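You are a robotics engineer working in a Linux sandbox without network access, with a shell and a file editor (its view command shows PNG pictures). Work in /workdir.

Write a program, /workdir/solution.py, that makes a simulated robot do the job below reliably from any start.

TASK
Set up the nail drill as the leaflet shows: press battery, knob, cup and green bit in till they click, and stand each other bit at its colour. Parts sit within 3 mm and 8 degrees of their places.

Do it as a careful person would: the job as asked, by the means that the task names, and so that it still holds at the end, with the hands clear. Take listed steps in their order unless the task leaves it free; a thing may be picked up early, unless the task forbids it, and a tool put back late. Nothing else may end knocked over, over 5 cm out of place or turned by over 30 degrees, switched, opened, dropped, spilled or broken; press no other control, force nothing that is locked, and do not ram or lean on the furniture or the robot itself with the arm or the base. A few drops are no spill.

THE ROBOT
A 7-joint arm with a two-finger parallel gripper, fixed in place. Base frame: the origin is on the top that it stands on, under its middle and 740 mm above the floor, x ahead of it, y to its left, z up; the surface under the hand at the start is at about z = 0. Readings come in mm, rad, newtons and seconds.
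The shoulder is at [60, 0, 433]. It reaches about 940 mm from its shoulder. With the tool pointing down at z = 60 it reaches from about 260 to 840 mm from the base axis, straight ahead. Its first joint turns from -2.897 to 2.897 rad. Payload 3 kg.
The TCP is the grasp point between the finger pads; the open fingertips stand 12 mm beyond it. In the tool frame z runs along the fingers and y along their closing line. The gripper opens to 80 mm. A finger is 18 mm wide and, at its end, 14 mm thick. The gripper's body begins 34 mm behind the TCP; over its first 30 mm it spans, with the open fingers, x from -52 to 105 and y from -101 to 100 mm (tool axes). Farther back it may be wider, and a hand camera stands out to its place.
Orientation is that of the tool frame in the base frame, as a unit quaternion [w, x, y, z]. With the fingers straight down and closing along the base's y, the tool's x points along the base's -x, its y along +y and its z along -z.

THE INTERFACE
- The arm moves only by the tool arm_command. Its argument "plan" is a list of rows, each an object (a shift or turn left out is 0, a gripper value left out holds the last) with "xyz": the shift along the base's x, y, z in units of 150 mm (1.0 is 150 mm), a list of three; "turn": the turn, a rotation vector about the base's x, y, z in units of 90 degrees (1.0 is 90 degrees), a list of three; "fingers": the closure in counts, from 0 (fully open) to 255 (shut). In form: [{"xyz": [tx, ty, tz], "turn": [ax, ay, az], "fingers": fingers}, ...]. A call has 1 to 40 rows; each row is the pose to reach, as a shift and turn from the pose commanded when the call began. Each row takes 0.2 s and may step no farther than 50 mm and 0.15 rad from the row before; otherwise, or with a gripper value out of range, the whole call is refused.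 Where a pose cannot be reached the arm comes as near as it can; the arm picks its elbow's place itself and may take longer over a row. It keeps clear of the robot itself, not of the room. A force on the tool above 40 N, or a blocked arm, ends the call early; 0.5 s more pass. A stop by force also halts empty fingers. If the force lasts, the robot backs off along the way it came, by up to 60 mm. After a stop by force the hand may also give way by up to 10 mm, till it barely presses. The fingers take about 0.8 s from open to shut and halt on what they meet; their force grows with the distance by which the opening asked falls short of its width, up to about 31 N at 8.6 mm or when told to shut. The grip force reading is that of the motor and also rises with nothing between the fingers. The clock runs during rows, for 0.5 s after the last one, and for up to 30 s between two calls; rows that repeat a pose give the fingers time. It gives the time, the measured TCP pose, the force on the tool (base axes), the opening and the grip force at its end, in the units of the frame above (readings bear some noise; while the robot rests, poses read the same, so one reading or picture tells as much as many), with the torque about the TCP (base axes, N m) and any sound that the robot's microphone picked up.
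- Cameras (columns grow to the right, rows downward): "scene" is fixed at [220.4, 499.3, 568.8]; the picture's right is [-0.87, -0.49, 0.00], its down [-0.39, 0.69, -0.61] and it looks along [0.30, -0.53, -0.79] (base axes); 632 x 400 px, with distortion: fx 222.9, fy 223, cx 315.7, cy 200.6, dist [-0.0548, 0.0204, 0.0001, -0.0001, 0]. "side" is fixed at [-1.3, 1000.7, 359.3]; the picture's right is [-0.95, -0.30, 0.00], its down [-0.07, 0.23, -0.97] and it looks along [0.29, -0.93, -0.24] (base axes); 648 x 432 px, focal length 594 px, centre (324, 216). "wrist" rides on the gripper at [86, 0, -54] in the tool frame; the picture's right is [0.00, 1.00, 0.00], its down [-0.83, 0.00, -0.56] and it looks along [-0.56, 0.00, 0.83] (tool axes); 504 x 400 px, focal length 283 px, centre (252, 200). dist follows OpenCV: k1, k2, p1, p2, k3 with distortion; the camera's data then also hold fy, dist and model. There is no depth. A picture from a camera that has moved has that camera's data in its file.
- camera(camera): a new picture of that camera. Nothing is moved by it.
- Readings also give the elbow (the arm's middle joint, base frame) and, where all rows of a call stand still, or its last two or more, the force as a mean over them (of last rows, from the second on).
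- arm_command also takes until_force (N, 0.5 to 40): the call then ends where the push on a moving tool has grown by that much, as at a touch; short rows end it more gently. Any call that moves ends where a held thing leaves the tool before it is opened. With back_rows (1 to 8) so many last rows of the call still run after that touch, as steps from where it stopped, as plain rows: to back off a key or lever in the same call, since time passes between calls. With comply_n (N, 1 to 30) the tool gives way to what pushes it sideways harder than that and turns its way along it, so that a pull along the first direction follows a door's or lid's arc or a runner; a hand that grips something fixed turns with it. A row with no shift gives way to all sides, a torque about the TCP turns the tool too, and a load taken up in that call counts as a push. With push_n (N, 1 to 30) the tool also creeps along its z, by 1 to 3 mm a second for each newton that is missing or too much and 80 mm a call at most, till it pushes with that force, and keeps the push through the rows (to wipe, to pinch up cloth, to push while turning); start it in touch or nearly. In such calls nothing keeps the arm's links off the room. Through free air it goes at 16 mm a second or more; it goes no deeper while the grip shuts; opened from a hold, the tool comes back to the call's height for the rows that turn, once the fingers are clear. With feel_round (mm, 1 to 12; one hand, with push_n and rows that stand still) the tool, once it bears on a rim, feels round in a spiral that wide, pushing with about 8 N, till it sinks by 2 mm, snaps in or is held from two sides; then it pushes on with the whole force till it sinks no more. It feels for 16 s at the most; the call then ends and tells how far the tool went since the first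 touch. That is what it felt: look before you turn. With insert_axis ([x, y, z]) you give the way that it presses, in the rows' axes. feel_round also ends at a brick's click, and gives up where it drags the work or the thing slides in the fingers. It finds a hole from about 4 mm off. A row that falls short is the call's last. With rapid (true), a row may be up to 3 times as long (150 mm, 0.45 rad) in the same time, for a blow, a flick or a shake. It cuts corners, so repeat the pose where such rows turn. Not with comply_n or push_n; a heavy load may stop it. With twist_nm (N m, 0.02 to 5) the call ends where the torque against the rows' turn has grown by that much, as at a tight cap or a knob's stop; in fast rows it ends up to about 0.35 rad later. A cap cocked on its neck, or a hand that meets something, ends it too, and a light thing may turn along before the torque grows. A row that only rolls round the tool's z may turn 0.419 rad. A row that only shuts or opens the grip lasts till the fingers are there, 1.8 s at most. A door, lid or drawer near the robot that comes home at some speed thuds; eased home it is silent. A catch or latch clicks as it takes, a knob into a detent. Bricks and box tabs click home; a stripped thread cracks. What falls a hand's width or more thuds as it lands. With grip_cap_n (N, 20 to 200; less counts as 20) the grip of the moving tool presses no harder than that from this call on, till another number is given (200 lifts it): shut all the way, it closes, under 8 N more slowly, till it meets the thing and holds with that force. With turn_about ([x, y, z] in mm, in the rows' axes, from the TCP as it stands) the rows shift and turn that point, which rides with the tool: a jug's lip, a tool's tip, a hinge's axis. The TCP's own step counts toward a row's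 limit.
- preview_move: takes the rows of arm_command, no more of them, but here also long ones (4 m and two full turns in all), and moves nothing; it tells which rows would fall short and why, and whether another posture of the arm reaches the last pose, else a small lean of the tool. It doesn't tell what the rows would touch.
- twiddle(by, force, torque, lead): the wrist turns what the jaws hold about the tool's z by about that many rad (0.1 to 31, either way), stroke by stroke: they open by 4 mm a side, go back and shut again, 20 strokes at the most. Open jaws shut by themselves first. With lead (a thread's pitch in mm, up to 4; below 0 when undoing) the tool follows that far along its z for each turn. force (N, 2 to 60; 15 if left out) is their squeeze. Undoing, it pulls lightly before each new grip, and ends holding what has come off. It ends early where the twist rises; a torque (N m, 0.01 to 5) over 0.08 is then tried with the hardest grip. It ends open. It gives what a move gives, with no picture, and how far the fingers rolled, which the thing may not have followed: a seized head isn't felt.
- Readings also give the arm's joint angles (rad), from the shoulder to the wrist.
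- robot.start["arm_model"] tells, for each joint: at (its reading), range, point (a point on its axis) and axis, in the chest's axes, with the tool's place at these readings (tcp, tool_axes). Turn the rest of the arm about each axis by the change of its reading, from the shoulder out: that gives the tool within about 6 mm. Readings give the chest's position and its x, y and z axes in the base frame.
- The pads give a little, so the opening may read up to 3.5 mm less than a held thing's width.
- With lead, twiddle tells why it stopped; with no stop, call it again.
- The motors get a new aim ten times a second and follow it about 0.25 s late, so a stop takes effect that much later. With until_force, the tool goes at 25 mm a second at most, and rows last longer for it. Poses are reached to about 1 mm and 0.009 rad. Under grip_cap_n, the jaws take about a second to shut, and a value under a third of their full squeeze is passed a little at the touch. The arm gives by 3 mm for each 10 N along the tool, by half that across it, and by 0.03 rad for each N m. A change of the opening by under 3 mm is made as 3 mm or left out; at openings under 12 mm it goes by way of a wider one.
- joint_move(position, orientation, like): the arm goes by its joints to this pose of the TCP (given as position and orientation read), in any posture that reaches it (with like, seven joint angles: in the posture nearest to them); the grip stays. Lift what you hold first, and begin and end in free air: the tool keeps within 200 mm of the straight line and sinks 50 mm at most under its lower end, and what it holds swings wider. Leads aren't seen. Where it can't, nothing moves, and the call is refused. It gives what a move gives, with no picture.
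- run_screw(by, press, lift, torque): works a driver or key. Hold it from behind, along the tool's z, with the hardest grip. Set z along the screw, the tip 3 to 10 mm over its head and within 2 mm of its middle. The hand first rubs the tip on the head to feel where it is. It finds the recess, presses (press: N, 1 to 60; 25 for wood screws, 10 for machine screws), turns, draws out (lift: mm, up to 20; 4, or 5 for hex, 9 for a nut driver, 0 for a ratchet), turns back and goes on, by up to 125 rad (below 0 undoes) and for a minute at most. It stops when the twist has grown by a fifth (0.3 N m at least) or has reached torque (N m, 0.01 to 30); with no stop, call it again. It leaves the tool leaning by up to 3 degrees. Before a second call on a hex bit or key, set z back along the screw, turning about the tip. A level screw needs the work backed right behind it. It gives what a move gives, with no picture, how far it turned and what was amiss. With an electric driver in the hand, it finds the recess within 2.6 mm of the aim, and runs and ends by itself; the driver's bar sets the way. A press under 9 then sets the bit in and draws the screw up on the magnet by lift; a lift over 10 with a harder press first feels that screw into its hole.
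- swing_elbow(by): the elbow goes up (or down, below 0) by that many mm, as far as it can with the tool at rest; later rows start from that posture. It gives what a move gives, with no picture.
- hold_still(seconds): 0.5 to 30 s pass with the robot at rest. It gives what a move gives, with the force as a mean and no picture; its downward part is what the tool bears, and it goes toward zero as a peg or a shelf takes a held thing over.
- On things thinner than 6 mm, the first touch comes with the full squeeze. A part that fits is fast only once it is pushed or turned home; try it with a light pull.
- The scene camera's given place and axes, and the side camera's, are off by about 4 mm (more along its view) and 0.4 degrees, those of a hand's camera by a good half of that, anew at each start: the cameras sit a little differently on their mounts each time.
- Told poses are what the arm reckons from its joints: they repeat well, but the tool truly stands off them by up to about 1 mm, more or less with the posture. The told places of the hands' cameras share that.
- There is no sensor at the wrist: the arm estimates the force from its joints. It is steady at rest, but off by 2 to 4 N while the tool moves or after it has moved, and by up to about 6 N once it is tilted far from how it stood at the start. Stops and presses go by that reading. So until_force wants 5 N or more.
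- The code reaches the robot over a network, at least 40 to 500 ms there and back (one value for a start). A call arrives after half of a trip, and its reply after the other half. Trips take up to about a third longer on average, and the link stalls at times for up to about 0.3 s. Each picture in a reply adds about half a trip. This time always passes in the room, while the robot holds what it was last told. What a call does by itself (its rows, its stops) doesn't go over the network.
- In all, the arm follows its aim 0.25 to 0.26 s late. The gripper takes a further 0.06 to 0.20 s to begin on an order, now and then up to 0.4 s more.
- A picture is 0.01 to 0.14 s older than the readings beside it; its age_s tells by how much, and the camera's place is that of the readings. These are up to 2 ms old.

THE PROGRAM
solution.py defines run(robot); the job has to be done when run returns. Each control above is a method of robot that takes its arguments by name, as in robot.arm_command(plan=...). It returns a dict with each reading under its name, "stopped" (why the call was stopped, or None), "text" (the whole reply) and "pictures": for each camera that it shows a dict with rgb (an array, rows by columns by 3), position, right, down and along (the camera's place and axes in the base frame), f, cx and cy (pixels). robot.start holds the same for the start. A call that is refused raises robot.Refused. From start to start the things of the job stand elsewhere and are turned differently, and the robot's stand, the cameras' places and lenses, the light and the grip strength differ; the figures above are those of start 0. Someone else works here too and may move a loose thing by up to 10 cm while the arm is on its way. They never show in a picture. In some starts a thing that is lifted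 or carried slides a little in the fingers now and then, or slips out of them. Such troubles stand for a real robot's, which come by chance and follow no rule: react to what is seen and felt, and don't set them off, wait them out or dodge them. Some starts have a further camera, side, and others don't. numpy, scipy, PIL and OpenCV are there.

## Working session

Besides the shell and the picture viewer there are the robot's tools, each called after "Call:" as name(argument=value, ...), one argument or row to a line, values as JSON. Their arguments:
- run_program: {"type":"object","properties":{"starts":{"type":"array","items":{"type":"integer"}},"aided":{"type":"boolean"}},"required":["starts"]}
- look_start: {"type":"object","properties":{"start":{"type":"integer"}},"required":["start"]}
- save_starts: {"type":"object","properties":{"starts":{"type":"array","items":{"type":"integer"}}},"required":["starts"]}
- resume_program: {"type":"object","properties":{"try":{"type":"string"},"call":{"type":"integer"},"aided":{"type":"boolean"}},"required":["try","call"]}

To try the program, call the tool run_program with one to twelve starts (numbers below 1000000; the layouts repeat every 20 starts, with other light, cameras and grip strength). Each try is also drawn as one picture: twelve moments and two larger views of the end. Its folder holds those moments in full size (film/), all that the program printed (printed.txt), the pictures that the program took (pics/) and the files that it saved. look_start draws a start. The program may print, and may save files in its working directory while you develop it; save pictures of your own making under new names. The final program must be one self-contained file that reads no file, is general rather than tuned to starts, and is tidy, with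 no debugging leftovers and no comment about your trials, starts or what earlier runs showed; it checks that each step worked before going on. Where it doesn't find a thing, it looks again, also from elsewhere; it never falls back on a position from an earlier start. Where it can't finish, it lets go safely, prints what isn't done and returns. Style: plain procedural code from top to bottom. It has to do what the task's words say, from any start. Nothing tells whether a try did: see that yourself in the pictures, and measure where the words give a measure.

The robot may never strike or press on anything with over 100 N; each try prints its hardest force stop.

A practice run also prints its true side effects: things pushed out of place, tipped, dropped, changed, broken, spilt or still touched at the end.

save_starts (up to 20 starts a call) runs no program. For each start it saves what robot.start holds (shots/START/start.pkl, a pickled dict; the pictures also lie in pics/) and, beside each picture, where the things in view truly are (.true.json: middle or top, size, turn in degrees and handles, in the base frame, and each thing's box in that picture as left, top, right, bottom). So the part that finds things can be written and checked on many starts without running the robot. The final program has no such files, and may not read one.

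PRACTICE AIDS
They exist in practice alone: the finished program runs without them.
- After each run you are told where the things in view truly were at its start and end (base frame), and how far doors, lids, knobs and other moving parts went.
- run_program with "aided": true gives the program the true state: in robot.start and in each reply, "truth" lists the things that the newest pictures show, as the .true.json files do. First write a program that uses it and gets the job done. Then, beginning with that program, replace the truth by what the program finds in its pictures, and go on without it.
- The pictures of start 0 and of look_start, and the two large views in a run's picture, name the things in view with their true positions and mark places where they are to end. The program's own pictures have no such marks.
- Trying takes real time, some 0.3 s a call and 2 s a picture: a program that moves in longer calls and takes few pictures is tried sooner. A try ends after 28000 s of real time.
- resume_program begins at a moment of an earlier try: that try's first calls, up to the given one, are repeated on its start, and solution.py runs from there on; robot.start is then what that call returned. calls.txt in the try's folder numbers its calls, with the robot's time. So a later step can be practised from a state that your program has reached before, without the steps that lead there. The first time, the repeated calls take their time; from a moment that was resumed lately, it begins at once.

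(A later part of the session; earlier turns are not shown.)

```bash
cd /workdir; cat src/a_head.py src/b_arm.py src/c_parts.py
```

```text
"""Set up the nail drill: battery, knob, cup, handpiece, green bit, then the other bits.

Lengths are in mm. A pose is a pair (position, rotation matrix) in the base frame.
"""
import cv2
import numpy as np
from scipy.spatial import ConvexHull
from scipy.spatial.transform import Rotation

X, Y, Z = np.eye(3)

# What the program knows at the moment: its state (see run) and the poses of the things that it has found.
state = {}
things = {}
dice = np.random.default_rng(0)


class Failed(Exception):
    """A step did not work."""


# ---------------------------------------------------------------- geometry

def unit(v):
    v = np.asarray(v, float)
    return v / (np.linalg.norm(v, axis=-1, keepdims=True) + 1e-12)


def turn(vector):
    return Rotation.from_rotvec(vector).as_matrix()


def turn_between(start, end):
    return Rotation.from_matrix(end @ start.T).as_rotvec()


def heading(angle):
    return np.stack([np.cos(angle), np.sin(angle), 0 * angle], -1)


def frame(z, x=X):
    """The rotation with this z axis whose x axis is nearest to x."""
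    z = unit(z)
    if abs(unit(x) @ z) > 0.9999:
        x = np.roll(z, 1)
    x = unit(x - z * (x @ z))
    return np.stack([x, np.cross(z, x), z], 1)


def angle_between(a, b):
    return np.degrees(np.arccos(np.clip(unit(a) @ unit(b), -1, 1)))


def compose(a, b):
    return a[0] + a[1] @ b[0], a[1] @ b[1]


def inverse(pose):
    return -pose[1].T @ pose[0], pose[1].T


def apply(pose, points):
    return np.asarray(points, float) @ pose[1].T + pose[0]


def shifted(pose, shift):
    return pose[0] + shift, pose[1]


def grid(*axes):
    return np.stack(np.meshgrid(*axes, indexing='ij'), -1).reshape(-1, len(axes))


# ---------------------------------------------------------------- the arm and its room

SHOULDER = np.array([60.0, 0, 433])
JOINT_AXES = (2, 1, 2, 1, 2, 1, 2)
JOINT_STEPS = np.array([[0, 0, 0], [0, 0, 0], [0, 0, 316], [82.5, 0, 0], [-82.5, 0, 384],
                        [0, 0, 0], [-88, 0, 207]])
JOINT_LOW = np.array([-2.86, -1.72, -2.86, 0.11, -2.86, -0.57, -3.64])
JOINT_HIGH = np.array([2.86, 1.72, 2.86, 3.03, 2.86, 3.12, 2.07])
# Balls (x, y, z, radius) that cover the links, in the frame of the joint that carries them.
LINK_BALLS = {
    2: [(0, 0, -80, 65), (82, 45, 0, 65)],
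    3: [(0, -45, 0, 65), (-80, 0, 90, 65)],
    4: [(0, 0, -220, 65), (0, 50, -165, 52), (0, 80, -115, 42), (0, 85, -65, 45), (0, 65, 0, 62)],
    5: [(0, 0, 0, 56), (-45, 0, 0, 56), (-88, 0, -40, 52), (-88, 0, 5, 52), (-88, 0, 45, 50)]}
SHOULDER_BALLS = [(0, 80, 0), (0, -80, 0), (0, 0, 0), (0, 0, -120), (0, 0, -200)]
CAMERA = (np.array([86.0, 0, -54]), frame([-0.5614, 0, 0.8275], Y))
TIP = 12.0


def block(pose, size, rounded=False):
    """An obstacle: a box, or a cylinder along its z."""
    return pose[0], pose[1], np.asarray(size, float) / 2, rounded


def upright(x, y, z, yaw=0.0):
    return np.array([x, y, z], float), turn(Z * yaw)


TABLE = block(upright(0, 0, -500), (4000, 4000, 1000))
LOW_AIR = block(upright(0, 0, -440), (4000, 4000, 1000))
# The robot's plate and its pole, then its pedestal and its fixed links.
STAND = [block(upright(-25, 42, 85), (346, 346, 30)), block(upright(-165, 165, 600), (90, 90, 1000), True),
         block(upright(0, 0, 35), (280, 280, 70), True), block(upright(0, 0, 160), (200, 190, 120)),
         block(upright(60, 0, 300), (160, 160, 400), True), block(upright(60, 0, 433), (250, 250, 130), True)]


def shell(low, high, step):
    """Points on the faces of a box."""
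    points = grid(*[np.linspace(a, b, int(np.ceil((b - a) / step)) + 1) for a, b in zip(low, high)])
    return points[((points == low) | (points == high)).any(1)]


FINGER_POINTS = np.vstack([shell((-9, 0, -5), (9, 14, TIP), 6)] + [
    grid([-10, 0, 10], [y - 10, y], [z]) for y, z in ((18, -11), (23, -17), (27, -23), (27, -29))])
CAMERA_POINTS = apply(CAMERA, shell((-17, -11, -26), (17, 11, 0), 14))
BODY_POINTS = np.vstack([
    shell((-20, -100, -70), (20, 100, -34), 15), shell((-31, -103, -128), (31, 103, -85), 30),
    shell((-52, -17, -80), (-28, 17, -46), 18), grid([-50, -25], [-90, -60], [-135, -105]),
    np.linspace((35, 0, -82), (80, 0, -60), 5), CAMERA_POINTS])


def finger_points(opening):
    finger = FINGER_POINTS + Y * opening / 2
    return np.vstack([finger, finger * (1, -1, 1)])


def distance_to(obstacle, points):
    centre, rotation, half, rounded = obstacle
    local = abs((points - centre) @ rotation)
    if rounded:
        local, half = np.stack([np.hypot(local[..., 0], local[..., 1]), local[..., 2]], -1), half[1:]
    local = local - half
    return np.sqrt((np.maximum(local, 0) ** 2).sum(-1)) + np.minimum(local.max(-1), 0)


def clearance(points, margins, obstacles):
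    """For each set of points (sets by points by 3), the least spare distance to the obstacles, 40 at most."""
    spare = np.full(len(points), 40.0)
    middle = (points.max(1) + points.min(1)) / 2
    reach = np.linalg.norm(points.max(1) - middle, axis=1) + np.max(margins) + 40
    for obstacle in obstacles:
        near = np.flatnonzero((spare > -3) & (distance_to(obstacle, middle) < reach))
        if len(near):
            spare[near] = np.minimum(spare[near], (distance_to(obstacle, points[near]) - margins).min(1))
    return spare


def spin(axis, angles):
    """Rotations about the y (1) or z (2) axis."""
    i, j = (axis + 1) % 3, (axis + 2) % 3
    rotation = np.zeros(np.shape(angles) + (3, 3))
    rotation[..., axis, axis] = 1
    rotation[..., i, i] = rotation[..., j, j] = np.cos(angles)
    rotation[..., j, i] = np.sin(angles)
    rotation[..., i, j] = -np.sin(angles)
    return rotation


def link_frames(joints):
    """The frames of the seven joints for many postures; the last one is the tool's."""
    position, rotation, frames = np.tile(SHOULDER, (len(joints), 1)), np.eye(3), []
    for k in range(7):
        position = position + rotation @ JOINT_STEPS[k]
        rotation = rotation @ spin(JOINT_AXES[k], joints[:, k])
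        frames.append((position, rotation))
    return frames


def carried(frames, points):
    return frames[0][:, None] + np.asarray(points, float) @ frames[1].transpose(0, 2, 1)


def hand_clearance(poses, opening, obstacles):
    """For each pose, how far the hand stays from the obstacles; the robot wants its camera well off its column."""
    column = [each for each in obstacles if each is STAND[4]]
    return np.min([clearance(carried(poses, finger_points(opening)), 0.8, obstacles),
                   clearance(carried(poses, BODY_POINTS), 4, obstacles),
                   clearance(carried(poses, CAMERA_POINTS), 20, column)], 0)


def arm_clearance(joints, obstacles):
    """For each posture, how far the links stay from the obstacles; of the robot itself, the shoulder counts."""
    frames = link_frames(joints)
    others = [each for each in obstacles if not any(each is own for own in STAND[2:])]
    shoulder = carried(frames[0], SHOULDER_BALLS)
    spare = np.full(len(joints), 40.0)
    for link, balls in LINK_BALLS.items():
        centres, radii = carried(frames[link], np.array(balls)[:, :3]), np.array(balls)[:, 3]
        spare = np.minimum(spare, clearance(centres, radii + 8, others))
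        if link >= 4 and len(others) < len(obstacles):
            apart = np.linalg.norm(centres[:, None] - shoulder[:, :, None], axis=-1) - radii
            spare = np.minimum(spare, apart.min((1, 2)) - 75)
    return spare


def postures(pose, rolls=np.arange(-3.6, 2.05, 0.04)):
    """All postures that reach a pose, for these angles of the last joint."""
    hand = pose[1] @ spin(2, -rolls)
    span = pose[0] - hand @ JOINT_STEPS[6] - SHOULDER
    upper, lower = np.hypot(82.5, 316), np.hypot(82.5, 384)
    with np.errstate(invalid='ignore'):
        elbow = np.arccos(((span ** 2).sum(1) - upper ** 2 - lower ** 2) / (2 * upper * lower))
        elbow += np.arctan2(82.5, 316) + np.arctan2(82.5, 384)
        forearm = spin(1, -elbow) @ np.array([82.5, 0, 316]) + JOINT_STEPS[4]
        seen = np.einsum('nij,ni->nj', hand, span)
        spread = np.arccos(forearm[:, 2] / np.hypot(seen[:, 0], seen[:, 2]))
    found = []
    for side in (1, -1):
        wrist = (np.arctan2(-seen[:, 0], seen[:, 2]) + side * spread + 1) % (2 * np.pi) - 1
        local = np.einsum('nij,nj->ni', spin(1, wrist), seen) * np.sign(forearm[:, :1])
        twist = np.arctan2(-local[:, 1], local[:, 0])
        top = hand @ spin(1, -wrist) @ spin(2, -twist) @ spin(1, -elbow)
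        for lean in (1, -1):
            found.append(np.stack([np.arctan2(lean * top[:, 1, 2], lean * top[:, 0, 2]),
                                   lean * np.arccos(np.clip(top[:, 2, 2], -1, 1)),
                                   np.arctan2(lean * top[:, 2, 1], -lean * top[:, 2, 0]),
                                   elbow, twist, wrist, rolls], 1))
    found = np.vstack(found)
    return found[((found > JOINT_LOW) & (found < JOINT_HIGH)).all(1)]


def limit_room(joints):
    return np.minimum(joints - JOINT_LOW, JOINT_HIGH - joints).min(-1)


def strain(joints):
    """How awkward postures are: near the joints' limits, or with the arm twisted."""
    room = np.minimum(joints - JOINT_LOW, JOINT_HIGH - joints)
    return ((np.maximum(0.3 - room, 0) / 0.15) ** 2).sum(-1) + 0.5 * joints[..., 2] ** 2 + 0.15 * joints[..., 4] ** 2


def follow(joints, pose):
    """The posture that the arm comes to on a straight way to a pose, or None where it cannot."""
    joints = np.array(joints, float)
    for _ in range(40):
        frames = link_frames(joints[None])
        position, rotation = frames[6][0][0], frames[6][1][0]
        error = np.r_[(pose[0] - position) / 300, turn_between(rotation, pose[1])]
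        if np.linalg.norm(error) < 1e-3:
            return joints
        axes = np.array([r[0][:, k] for (_, r), k in zip(frames, JOINT_AXES)])
        arms = position - np.array([p[0] for p, _ in frames])
        room = np.clip(np.minimum(joints - JOINT_LOW, JOINT_HIGH - joints) / 0.2, 0.02, 1)
        jacobian = np.hstack([np.cross(axes, arms) / 300, axes]).T * room
        step = room * (jacobian.T @ np.linalg.solve(jacobian @ jacobian.T + 1e-5 * np.eye(6), error))
        joints = np.clip(joints + step * min(1, 0.15 / abs(step).max()), JOINT_LOW + 0.01, JOINT_HIGH - 0.01)
    return None


# ---------------------------------------------------------------- the things and their shapes

def piece(colour, points):
    """A convex piece of a thing: its colour, its corners, the planes that bound it and a ball that holds it."""
    hull = ConvexHull(points)
    middle = (hull.min_bound + hull.max_bound) / 2
    return dict(colour=colour, corners=hull.points[hull.vertices], planes=np.unique(hull.equations.round(4), axis=0),
                middle=middle, radius=np.linalg.norm(hull.points - middle, axis=1).max())


def lathe(colour, *outline, at=(0, 0)):
    """A round piece from its outline of (z, radius) pairs."""
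    circle = heading(np.linspace(0, 2 * np.pi, 32, endpoint=False))
    return piece(colour, np.vstack([circle * radius + (*at, z) for z, radius in outline]))


def slab(colour, length, width, low, high, corner, at=(0, 0)):
    """A box with rounded upright edges."""
    arcs = heading(np.linspace(0, 2 * np.pi, 24, endpoint=False) + np.pi / 24)
    rim = arcs * corner + np.sign(arcs) * (length / 2 - corner, width / 2 - corner, 0)
    return piece(colour, np.vstack([rim + (*at, low), rim + (*at, high)]))


def bit(colour, *head):
    return [lathe(colour, *head), lathe('metal', (0, 1.1), (0.6, 1.55), (26, 1.55))]


RINGS = {'yellow': (-48, -36), 'blue': (-16, -36), 'red': (16, -36), 'black': (48, -36)}
BITS = ('green', *RINGS)
BOARDS = ('first board', 'second board')
LEAFLET_UP = np.array([0.5, 0, 0.866])
BOARD = [slab('wood', 170, 240, -20, 0, 5)]

# The first piece of a part is the one it is known by. A part's origin is at the end that goes in, its z runs
# to the other end. The origin of the dock and of a board is in its top, the leaflet's in its lower edge.
SHAPES = {
    'dock': [slab('white', 170, 110, -38, -0.2, 12.5), lathe('pink', (0, 15.5), (0.1, 15.5), at=(56, 22))]
    + [lathe(colour, (0, 8.85), (0.1, 8.85), at=at) for colour, at in RINGS.items()],
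    'leaflet': [piece('white', grid([0, 3], [-210, 210], [0, 305]) @ np.array([X, Y, LEAFLET_UP]))],
    'first board': BOARD,
    'second board': BOARD,
    'battery': [slab('black', 34.6, 20.6, 0.3, 57.4, 1)]
    + [piece('pink', grid([-16, 16], [10.3 * side, 10.4 * side], [48.5, 54.5])) for side in (1, -1)],
    'knob': [lathe('grey', (18.1, 13.2), (18.2, 13.2)), lathe('metal', (15.7, 14.9), (18.1, 13.2)),
             lathe('metal', (0, 14.9), (15.7, 14.9))],
    'cup': [lathe('pink', (12.3, 14.8), (43.8, 14.8)), lathe('pink', (0, 4.2), (1, 5), (12.3, 5)),
            lathe('hollow', (43.8, 10.5), (43.9, 10.5))],
    'handpiece': [lathe('orange', (0, 9), (1, 10), (61.4, 10)), lathe('black', (61.4, 10), (68, 8.5)),
                  lathe('black', (68, 8.5), (93.3, 7.5)), lathe('metal', (93.3, 7.5), (109.7, 5.8))],
    'green': bit('green', (26, 4.9), (38, 4.9), (44, 3.7), (49, 1.2)),
    'black': bit('black', (26, 2.7), (30, 5.6), (35, 6.4), (41, 5.1), (44, 2)),
    'red': bit('red', (26, 3.45), (43.5, 5.2), (47, 2.9)),
    'blue': bit('blue', (26, 6), (30, 6), (48, 2.5)),
    'yellow': bit('yellow', (26, 4.95), (45.6, 4.95))}

# In the leaflet's order. grip: the height on the part to hold it at; seat: where its origin belongs on the dock
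# (on the handpiece, for the green bit); depth: how far it goes in there; sunk: how far it goes into a board;
# play: how far beside its way in it may come down and still find it.
PARTS = {
    'battery': dict(grip=48, seat=(-56, 22, -26), depth=26, sunk=0, play=1.5, clicks=True),
    'knob': dict(grip=11, seat=(0, 20, 0), depth=11, sunk=0, play=1.2, clicks=True),
    'cup': dict(grip=33, seat=(56, 22, -12), depth=12, sunk=12, play=1.5, clicks=True),
    'handpiece': dict(grip=80, seat=(56, 22, 4), depth=28, sunk=16, play=1.5, clicks=False),
    'green': dict(grip=36, seat=(0, 0, 94), depth=16, sunk=15, play=1.2, clicks=True),
    'black': dict(grip=35.5, seat=(*RINGS['black'], -18), depth=18, sunk=15, play=2, clicks=False),
    'red': dict(grip=41, seat=(*RINGS['red'], -18), depth=18, sunk=15, play=2, clicks=False),
    'blue': dict(grip=33, seat=(*RINGS['blue'], -18), depth=18, sunk=15, play=2, clicks=False),
    'yellow': dict(grip=37, seat=(*RINGS['yellow'], -18), depth=18, sunk=15, play=2, clicks=False)}


def corners_of(name):
    return np.vstack([each['corners'] for each in SHAPES[name]])


def size_of(name):
    return np.ptp(corners_of(name), axis=0)


def middle_of(name, pose):
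    corners = corners_of(name)
    return apply(pose, (corners.min(0) + corners.max(0)) / 2)


def base_of(name):
    return 'handpiece' if name == 'green' else 'dock'


def seat_of(name):
    return compose(things[base_of(name)], upright(*PARTS[name]['seat']))


def blocks_of(name, pose):
    """The obstacles that a thing makes."""
    if name == 'leaflet':
        return [block(compose(pose, (LEAFLET_UP * 152 + (87, 0, -50), frame(LEAFLET_UP))), (204, 424, 310))]
    blocks = []
    for each in SHAPES[name]:
        size = np.ptp(each['corners'], axis=0)
        if size.min() > 1:
            rounded = name in PARTS and name != 'battery'
            blocks.append(block((apply(pose, each['middle']), pose[1]), np.maximum(size, (5, 5, 0)), rounded))
    if name == 'dock':
        blocks.append(block(compose(pose, upright(0, 20, 5.5)), (6, 6, 11), True))
    return blocks


def fixed_blocks():
    return [TABLE] + STAND + state['walls']


def loose_blocks(*but):
    poses = [*things.items(), *((name, seat_of(name)) for name in state['doubted'] if base_of(name) in things)]
    return [each for name, pose in poses if name not in but for each in blocks_of(name, pose)]


def obstacles(*but):
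    """All that the hand has to keep clear of."""
    return fixed_blocks() + loose_blocks(*but)
```

```bash
cd /workdir; cat src/d_move.py src/e_see.py
```

```text
# ---------------------------------------------------------------- moving

def tool():
    w, x, y, z = state['reading']['orientation']
    return np.array(state['reading']['position'], float), Rotation.from_quat([x, y, z, w]).as_matrix()


def joints():
    return np.array(state['reading']['joint angles'], float)


def gap():
    return state['reading']['finger_gap']


def tool_at(posture):
    position, rotation = link_frames(posture[None])[6]
    return position[0], rotation[0]


def note(reply, aim):
    """Keeps a move's readings and the pose that the arm is now told to hold; true if the move ran to its end."""
    state['reading'] = reply
    state['heard'] += str(reply.get('heard') or '')
    fell_short = np.linalg.norm(tool()[0] - aim[0]) > 3 + 0.5 * np.linalg.norm(reply['force'])
    state['aim'] = tool() if reply['stopped'] or fell_short else aim
    if state['held'] and gap() < 2:
        name, state['held'], state['lost'] = state['held'], None, True
        raise Failed(f'the {name} slipped out of the fingers')
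    return not reply['stopped']


def glide(pose, step=10.0, **options):
    """Moves the tool straight to a pose, by this many mm a row."""
    position, rotation = state['aim']
    shift, twist = pose[0] - position, turn_between(rotation, pose[1])
    count = min(int(max(np.linalg.norm(shift) / step, np.linalg.norm(twist) / 0.1)) + 1, 40)
    rows = [{'xyz': (shift * share / 150).tolist(), 'turn': (twist * share / (np.pi / 2)).tolist()}
            for share in np.linspace(0, 1, count + 1)[1:]]
    return note(state['robot'].arm_command(plan=rows, **options), pose)


def feel_to(pose, step=5.0, force=8):
    """Moves the tool straight to a pose, with care; it has to arrive."""
    glide(pose, step, until_force=force)
    if np.linalg.norm(tool()[0] - pose[0]) > 2.5:
        raise Failed('the hand was held up on its way')


def backed(pose, distance):
    """A pose of the tool drawn back along its fingers."""
    return shifted(pose, -pose[1][:, 2] * distance)


def set_fingers(opening):
    closure = int(np.clip(255 * (1 - opening / 80), 0, 255))
    note(state['robot'].arm_command(plan=[{'fingers': closure}] * 3), state['aim'])


def spare_room(postures_, blocks):
    """For each posture, how far the arm, the hand and what it holds stay from the obstacles."""
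    poses = link_frames(postures_)[6]
    spare = np.minimum(hand_clearance(poses, gap(), blocks), arm_clearance(postures_, blocks))
    if state['held']:
        half = size_of(state['held']) * (0.5, 0.5, 1)
        points = apply(state['hold'], shell(-half * (1, 1, 0), half, 12))
        spare = np.minimum(spare, clearance(carried(poses, points), 0, blocks))
    return spare


def easy_postures(pose):
    """The postures for a pose that keep well off the joints' limits, and off those that the arm did not get to."""
    found = postures(pose)
    for missed in state['missed']:
        found = found[abs(found - missed).max(1) > 0.35]
    return found[limit_room(found) > 0.1]


def between(start, end, step):
    """Postures on the straight way from one to another, no more than a step apart."""
    return np.linspace(start, end, int(abs(end - start).max() / step) + 2)[1:]


def is_clear(start, end, room):
    """Whether the straight way by the joints stays high and off all things, but near the ends of the whole journey."""
    path, (ends, groups) = between(start, end, 0.025), room
    tips = link_frames(path)[6][0]
    apart = tips[:, None] - ends
    if (tips[:, 2] < np.minimum(110, (ends[:, 2] - 5 + np.linalg.norm(apart[..., :2], axis=2)).min(1))).any():
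        return False
    for blocks, margin, spares in groups:
        needed = np.minimum(margin, (spares - 2 + margin / 200 * np.linalg.norm(apart, axis=2)).min(1))
        if not all((spare_room(path[k::4], blocks) > needed[k::4]).all() for k in range(min(4, len(path)))):
            return False
    return True


def climb(posture, room):
    """Postures that lead up from one by short clear steps, each to where there is most room."""
    found, blocks = [posture], obstacles()
    for count in range(12):
        steps = found[-1] + dice.normal(0, 0.04 + 0.015 * count, (150, 7))
        steps = np.clip(steps, JOINT_LOW + 0.06, JOINT_HIGH - 0.06)
        heights = np.minimum(link_frames(steps)[6][0][:, 2], 380)
        ranks = np.argsort(3 * strain(steps) - 2 * spare_room(steps, blocks) - heights)
        found.append(next((step for step in steps[ranks[:12]] if is_clear(found[-1], step, room)), found[-1]))
    return found


def room_for(start, goal, margin):
    """What is_clear needs to know of a journey: its ends, and the obstacles with their margins and their room there."""
    ends, groups = np.array([start, goal]), ((loose_blocks(), margin), (fixed_blocks(), margin / 2))
    return link_frames(ends)[6][0], [(blocks, width, spare_room(ends, blocks)) for blocks, width in groups]


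def find_way(start, goal, room):
    """Postures between which the arm goes straight from one posture to another; None if it finds no way."""
    if is_clear(start, goal, room):
        return [start, goal]
    up, down = climb(start, room), climb(goal, room)[::-1]
    for spread in np.linspace(0, 1, 80):
        middle = (up[-1] + down[0]) / 2
        folded = np.array([middle[0] + middle[2], -0.3, 0, 2.5, 0, 1, middle[6]])
        middle += (folded - middle) * dice.uniform(0, spread) + dice.normal(0, 0.3 * spread, 7)
        middle = np.clip(middle, JOINT_LOW + 0.1, JOINT_HIGH - 0.1)
        if is_clear(up[-1], middle, room) and is_clear(middle, down[0], room):
            way, rest = [start], up[1:] + [middle] + down
            while rest:
                last = next((k for k in range(len(rest) - 1, 0, -1) if is_clear(way[-1], rest[k], room)), 0)
                way, rest = way + [rest[last]], rest[last + 1:]
            return way
    return None


def level_way(start, goal, height):
    """Postures that take the tool across at a height, in a bow that is left to chance."""
    shares = np.linspace(0, 1, 12)[:, None]
    arch = np.sin(np.pi * shares)
    ends, rotations = link_frames(np.array([start, goal]))[6]
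    line = ends[0] + shares * (ends[1] - ends[0])
    line += dice.uniform(-40, 120) * arch * unit(line * (1, 1, 0))
    line[:, 2] = np.maximum(line[:, 2], height)
    pointing = unit((1 - shares) * rotations[0, :, 2] + shares * rotations[1, :, 2] - 0.5 * arch * Z)
    path = start + shares * (goal - start) + arch * dice.normal(0, 0.3, 7)
    for _ in range(15):
        frames = link_frames(path)
        tips, along = frames[6][0], frames[6][1][:, :, 2]
        axes = np.stack([rotation[:, :, k] for (_, rotation), k in zip(frames, JOINT_AXES)], 1)
        arms = np.stack([tips - position for position, _ in frames], 1)
        slopes = np.concatenate([np.cross(axes, arms) / 300, np.cross(axes, along[:, None]) / 10], 2)
        error = np.hstack([(line - tips) / 300, (pointing - along) / 10])[..., None]
        step = slopes @ np.linalg.solve(slopes.transpose(0, 2, 1) @ slopes + 0.01 * np.eye(6), error)
        path = np.clip(path + np.clip(step[..., 0], -0.2, 0.2), JOINT_LOW + 0.06, JOINT_HIGH - 0.06)
    return [start, *path, goal]


def track(way):
    """How long the tool's track along some postures is, and how high it leads."""
    tips = link_frames(np.vstack([way[0], *(between(a, b, 0.1) for a, b in zip(way, way[1:]))]))[6][0]
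    return np.array([np.linalg.norm(np.diff(tips, axis=0), axis=1).sum(), tips[:, 2].max()])


def find_low_way(start, goal, room):
    """The lowest and shortest of many level ways that is clear; None if none is."""
    ways = sorted((level_way(start, goal, height) for height in np.linspace(115, 320, 60)),
                  key=lambda way: track(way) @ (0.2, 1))
    return next((way for way in ways if all(is_clear(a, b, room) for a, b in zip(way, way[1:]))), None)


def strides(start, end):
    """Postures to halt at on a straight way; with a part in the hand they lie close together."""
    if not state['held']:
        return between(start, end, 1.0)
    count = int(max(track([start, end])[0] / 35, abs(end - start).max() / 0.4)) + 1
    return np.linspace(start, end, count + 1)[1:]


def travel(goal):
    """Takes the arm to a posture by a clear way; false if it finds none.

    A part is carried low and slowly, so that it does not get far if it should fall.
    """
    low = [(find_low_way, 20), (find_low_way, 15)] if state['held'] else []
    for find, margin in low + [(find_way, margin) for margin in (39, 39, 28, 18)]:
        way = find(joints(), goal, room_for(joints(), goal, margin))
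        if way and all(swing(posture) for a, b in zip(way, way[1:]) for posture in strides(a, b)):
            return True
    return False


def swing(posture, halvings=3):
    """Moves straight by the joints; a move that is refused is made in halves."""
    pose = tool_at(posture)
    x, y, z, w = Rotation.from_matrix(pose[1]).as_quat()
    try:
        reply = state['robot'].joint_move(position=pose[0].tolist(), orientation=[w, x, y, z], like=posture.tolist())
    except state['robot'].Refused:
        return halvings > 0 and swing((joints() + posture) / 2, halvings - 1) and swing(posture, halvings - 1)
    return note(reply, pose)


# ---------------------------------------------------------------- seeing

# Hue, its leeway, and the saturations at which the colour begins to count and counts in full.
HUES = {'red': (358, 10, 0.38, 0.55), 'pink': (346, 24, 0.15, 0.26), 'orange': (22, 10, 0.26, 0.36),
        'yellow': (51, 12, 0.42, 0.6), 'green': (135, 30, 0.3, 0.5), 'blue': (232, 22, 0.25, 0.45),
        'wood': (43, 17, 0.12, 0.2)}


def ramp(value, none, full):
    return np.clip((value - none) / (full - none), 0, 1)


def light_level(image):
    """For each pixel, how bright the brighter things around it are."""
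    value = cv2.medianBlur(image.max(2), 5)
    return cv2.GaussianBlur(cv2.dilate(value, np.ones((35, 35))), (0, 0), 10) + 0.01


def snapshot():
    """A picture of the hand's camera, with what is needed to measure in it."""
    picture = state['robot'].camera(camera='wrist')['pictures']['wrist']
    image = np.asarray(picture['rgb'], np.float32) / 255
    axes = Rotation.from_matrix(np.array([picture['right'], picture['down'], picture['along']]).T).as_matrix()
    return dict(image=image, level=light_level(image), told=(np.array(picture['position'], float), axes),
                focal=picture['f'], centre=np.array([picture['cx'], picture['cy']]) - 0.5, gap=gap(),
                held={state['held']: compose(tool(), state['hold'])} if state['held'] else {})


def eye_of(view):
    return compose(view['told'], state['mount'])


def project(view, points):
    local = apply(inverse(eye_of(view)), points)
    return view['focal'] * local[..., :2] / np.maximum(local[..., 2:], 1) + view['centre']


def rays(view, pixels):
    local = (np.asarray(pixels, float) - view['centre']) / view['focal']
    return unit(np.concatenate([local, np.ones_like(local[..., :1])], -1)) @ eye_of(view)[1].T


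def in_picture(view, pixels, border=3):
    return ((pixels > border) & (pixels < np.array(view['image'].shape[1::-1]) - 1 - border)).all(-1)


def sample(image, pixels):
    return cv2.remap(image, pixels.astype(np.float32), None, cv2.INTER_LINEAR, borderMode=cv2.BORDER_REPLICATE)


def likeness(colour, rgb, level):
    """How much, from 0 to 1, the pixels of an image look like a colour."""
    rgb = rgb * state['balance'] + np.float32(0.004)
    hue, saturation, value = cv2.split(cv2.cvtColor(rgb, cv2.COLOR_RGB2HSV))
    if colour in HUES:
        middle, leeway, none, full = HUES[colour]
        like = ramp(abs((hue - middle + 180) % 360 - 180), 1.3 * leeway, 0.7 * leeway) * ramp(saturation, none, full)
        if colour in ('wood', 'pink'):
            like *= np.maximum(ramp(saturation, 0.58, 0.46), ramp(abs(hue - 330), 20, 14))
        return like * ramp(value, 0.04, 0.08)
    if colour == 'black':
        return ramp(value / level, 0.68, 0.45) * ramp(saturation, 0.55, 0.4)
    green = np.log(rgb[..., 1] ** 2 / (rgb[..., 0] * rgb[..., 2]))
    if colour == 'mat':
        return ramp(green, 0.09, 0.15) * ramp(abs(hue - 150), 85, 65) * ramp(saturation, 0.4, 0.3)
    return ramp(green, 0.18, 0.11) * ramp(saturation, 0.22, 0.14) * ramp(value / level, 0.25, 0.4)


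def picture_likeness(view, colour):
    return likeness(colour, cv2.GaussianBlur(view['image'], (0, 0), 0.8), view['level'])


FINGER = [piece('black', grid([-9, 9], [0, 14], [-5, TIP])),
          piece('metal', np.vstack([grid([-9, 9], [9, 14], [-2, TIP]), grid([-11, 11], [17, 28], [-24])])),
          piece('metal', np.vstack([grid([-11, 11], [17, 28], [-24]), grid([-12, 12], [0, 30], [-34])]))]
PLATE = piece('black', grid([-173, 173], [-173, 173], [-15, 15]))


def solids(view, *but):
    """What may stand in a view's way: (pose, piece, margin)."""
    hand = compose(eye_of(view), inverse(CAMERA))
    found = [(compose(hand, (Y * side * view['gap'] / 2, np.diag([side, side, 1.0]))), each, 0.7)
             for side in (1, -1) for each in FINGER]
    found.append((STAND[0][:2], PLATE, 3))
    return found + [(pose, each, 1 if name in PARTS else -1.2)
                    for name, pose in {**things, **view['held']}.items() if name not in but for each in SHAPES[name]]


def hidden(view, points, solids_):
    """Which points the camera cannot see because of these solids."""
    eye, blocked = eye_of(view)[0], np.zeros(len(points), bool)
    directions = unit(points - eye)
    for pose, each, margin in solids_:
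        middle = apply(pose, each['middle']) - eye
        aside = (middle @ middle) - np.maximum(directions @ middle, 0) ** 2
        near = np.flatnonzero(~blocked & (aside < (each['radius'] + 3) ** 2))
        if len(near):
            normals = each['planes'][:, :3] @ pose[1].T
            outside = normals @ (eye - pose[0]) + each['planes'][:, 3] - margin
            closing = (eye - points[near]) @ normals.T + 1e-9
            share = outside / closing
            enters = np.where(closing > 0, share, 0).max(1)
            blocked[near] = (enters < np.where(closing < 0, share, 1).min(1)) & (enters < 0.999)
    return blocked


def outline(name, pose, view, others):
    """The visible outline of a thing: for each piece its colour, points, their pixels and outward normals."""
    found = []
    for each in SHAPES[name]:
        corners = apply(pose, each['corners'])
        edge_on = np.ptp(each['corners'][:, 2]) < 1 and abs(unit(corners[0] - eye_of(view)[0]) @ pose[1][:, 2]) < 0.12
        if edge_on or (apply(inverse(eye_of(view)), corners)[:, 2] < 10).any():
            continue
        pixels = project(view, corners)
        hull = cv2.convexHull(pixels.astype(np.float32), returnPoints=False)[:, 0]
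        hull = np.r_[hull, hull[0]]
        sides = np.diff(pixels[hull], axis=0)
        along = np.r_[0, np.cumsum(np.linalg.norm(sides, axis=1))]
        marks = np.arange(0.5, along[-1], max(2, along[-1] / 160))
        points = np.stack([np.interp(marks, along, corners[hull, k]) for k in range(3)], 1)
        normals = unit(sides[np.searchsorted(along, marks) - 1, ::-1] * (1, -1))
        pixels = project(view, points)
        own = [(pose, other, -0.05) for other in SHAPES[name] if other is not each]
        keep = in_picture(view, pixels) & (points[:, 2] > -3) & ~hidden(view, points, others + own)
        for beside, near in ((2, others + own), (-2, others)):
            alike = [(at, other, max(margin, 0)) for at, other, margin in near if other['colour'] == each['colour']]
            keep &= ~hidden(view, eye_of(view)[0] + 3000 * rays(view, pixels + beside * normals), alike)
        if keep.any():
            found.append((each['colour'], points[keep], pixels[keep], normals[keep]))
    return found


def nearest_edges(view, colour, pixels, normals, reach):
    """How far along each normal a colour ends in the picture, and how clearly (0 to 1)."""
    steps = np.arange(-reach - 4.5, reach + 2.6, 0.5)
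    line = pixels[:, None] + normals[:, None] * steps[:, None]
    rgb = sum(sample(view['image'], line + side * (normals[:, None, ::-1] * (1, -1))) for side in (-1, 0, 1)) / 3
    change = np.linalg.norm(rgb[:, 4:] - rgb[:, :-4], axis=2)
    before, here, after = change[:, 6:-4], change[:, 7:-3], change[:, 8:-2]
    clearness = ramp(here / (rgb[:, 9:-5].mean(2) + 0.1), 0.05, 0.3) * (here >= np.maximum(before, after))
    if colour in ('metal', 'hollow'):
        clearness *= 0.6
    else:
        like = likeness(colour, rgb, sample(view['level'], pixels[:, None]))
        if colour == 'grey':
            own = np.median(sample(view['image'], (pixels + pixels.mean(0))[None] / 2)[0], 0)
            like *= ramp(np.linalg.norm(rgb - own, axis=2) / (np.linalg.norm(own) + 0.1), 0.12, 0.05)
        clearness *= np.maximum(like[:, 5:-9], 0.8 * like[:, :-14]) * (1 - 0.8 * like[:, 13:-1])
    preference = clearness * here ** 0.3 * np.exp(-0.5 * (steps[9:-5] / reach) ** 2)
    best = np.arange(len(pixels)), preference.argmax(1)
    nudge = (after[best] - before[best]) / (4 * here[best] - 2 * before[best] - 2 * after[best] + 1e-6)
    return steps[9:-5][best[1]] + 0.5 * np.clip(nudge, -0.5, 0.5), clearness[best]


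def measure(name, pose, view, others, reach):
    """Compares a thing's outline with a picture.

    Gives rows of: the point (3), the pixels gained per mm that it moves (3), the pixels that are missing,
    how clear the edge is and the weight that the row deserves among its likes.
    """
    rows = [np.zeros((0, 9))]
    for colour, points, pixels, normals in outline(name, pose, view, others):
        missing, clearness = nearest_edges(view, colour, pixels, normals, reach)
        slant = -(normals * (pixels - view['centre'])).sum(1)
        depth = apply(inverse(eye_of(view)), points)[:, 2:]
        gain = np.c_[normals * view['focal'], slant] @ eye_of(view)[1].T / depth
        rows.append(np.c_[points, gain, missing, clearness, (normals @ normals.T > 0.9).sum(1) ** -0.6])
    return np.vstack(rows)


def firmness(rows, missing, reach):
    """The weights of measured rows in a fit, with little say for those that disagree."""
    return rows[:, 7] * rows[:, 8] / (1 + (missing / (0.25 * reach)) ** 2) / (0.2 * reach) ** 2


def support(rows):
    """For each measured row, how well the picture bears the outline out."""
    return rows[:, 7] * np.exp(-0.5 * (rows[:, 6] / 1.2) ** 2)


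def fit(name, pose, views, leeway, reaches=(6, 4, 2.5, 2, 2), axes=np.eye(3), pivot=None):
    """Lays a thing's shape over its outline in some views.

    leeway: how far it may shift (mm) and turn (degrees) along and about the axes. Gives the pose and its rows.
    """
    pivot = SHAPES[name][0]['middle'] if pivot is None else pivot
    stiffness = np.diag(np.r_[leeway[:3], np.radians(leeway[3:]), 0.3] ** -2.0)
    others = [solids(view, name) for view in views]
    start, change = pose, np.zeros(7)
    for reach in reaches:
        rows = np.vstack([measure(name, pose, view, rest, reach) for view, rest in zip(views, others)])
        levers = np.cross(rows[:, :3] - apply(pose, pivot), rows[:, 3:6])
        slopes = np.c_[rows[:, 3:6] @ axes, levers @ axes, np.ones(len(rows))]
        wanted = rows[:, 6] + slopes[:, :6] @ change[:6]
        for ease in (3, 1.5, 1):
            weighted = slopes.T * firmness(rows, (wanted - slopes @ change) / ease, reach)
            change = np.linalg.solve(weighted @ slopes + stiffness, weighted @ wanted)
        rotation = turn(axes @ change[3:6]) @ start[1]
        pose = apply(start, pivot) + axes @ change[:3] - rotation @ pivot, rotation
    rows[:, 6] = wanted - slopes @ change
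    return pose, rows


def calibrate(views):
    """Finds how the camera truly sits on the hand, and the dock's pose with it, from views of the dock."""
    stiffness = np.diag(np.array([2, 2, 4, 0.004, 0.004, 0.004, 20, 20, 0.5, 0.2]) ** -2.0)
    start, change, state['mount'] = things['dock'], np.zeros(10), upright(0, 0, 0)
    for reach in (9, 7, 5, 3, 2, 2):
        rows, slopes = [], []
        for view in views:
            own = measure('dock', things['dock'], view, solids(view, 'dock'), reach)
            own = own[own[:, 2] > things['dock'][0][2] - 1]
            (eye, axes), points, gain = eye_of(view), own[:, :3], own[:, 3:6]
            rows.append(own)
            slopes.append(np.c_[-gain @ axes, np.cross(eye - points, gain) @ axes,
                                gain, np.cross(points - things['dock'][0], gain)[:, 2]])
        rows, slopes = np.vstack(rows), np.vstack(slopes)
        wanted = rows[:, 6] + slopes @ change
        for ease in (3, 1.5, 1):
            weighted = slopes.T * firmness(rows, (wanted - slopes @ change) / ease, reach) / 4
            change = np.linalg.solve(weighted @ slopes + stiffness, weighted @ wanted)
        state['mount'] = change[:3], turn(change[3:6])
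        things['dock'] = start[0] + change[6:9], turn(Z * change[9]) @ start[1]
```

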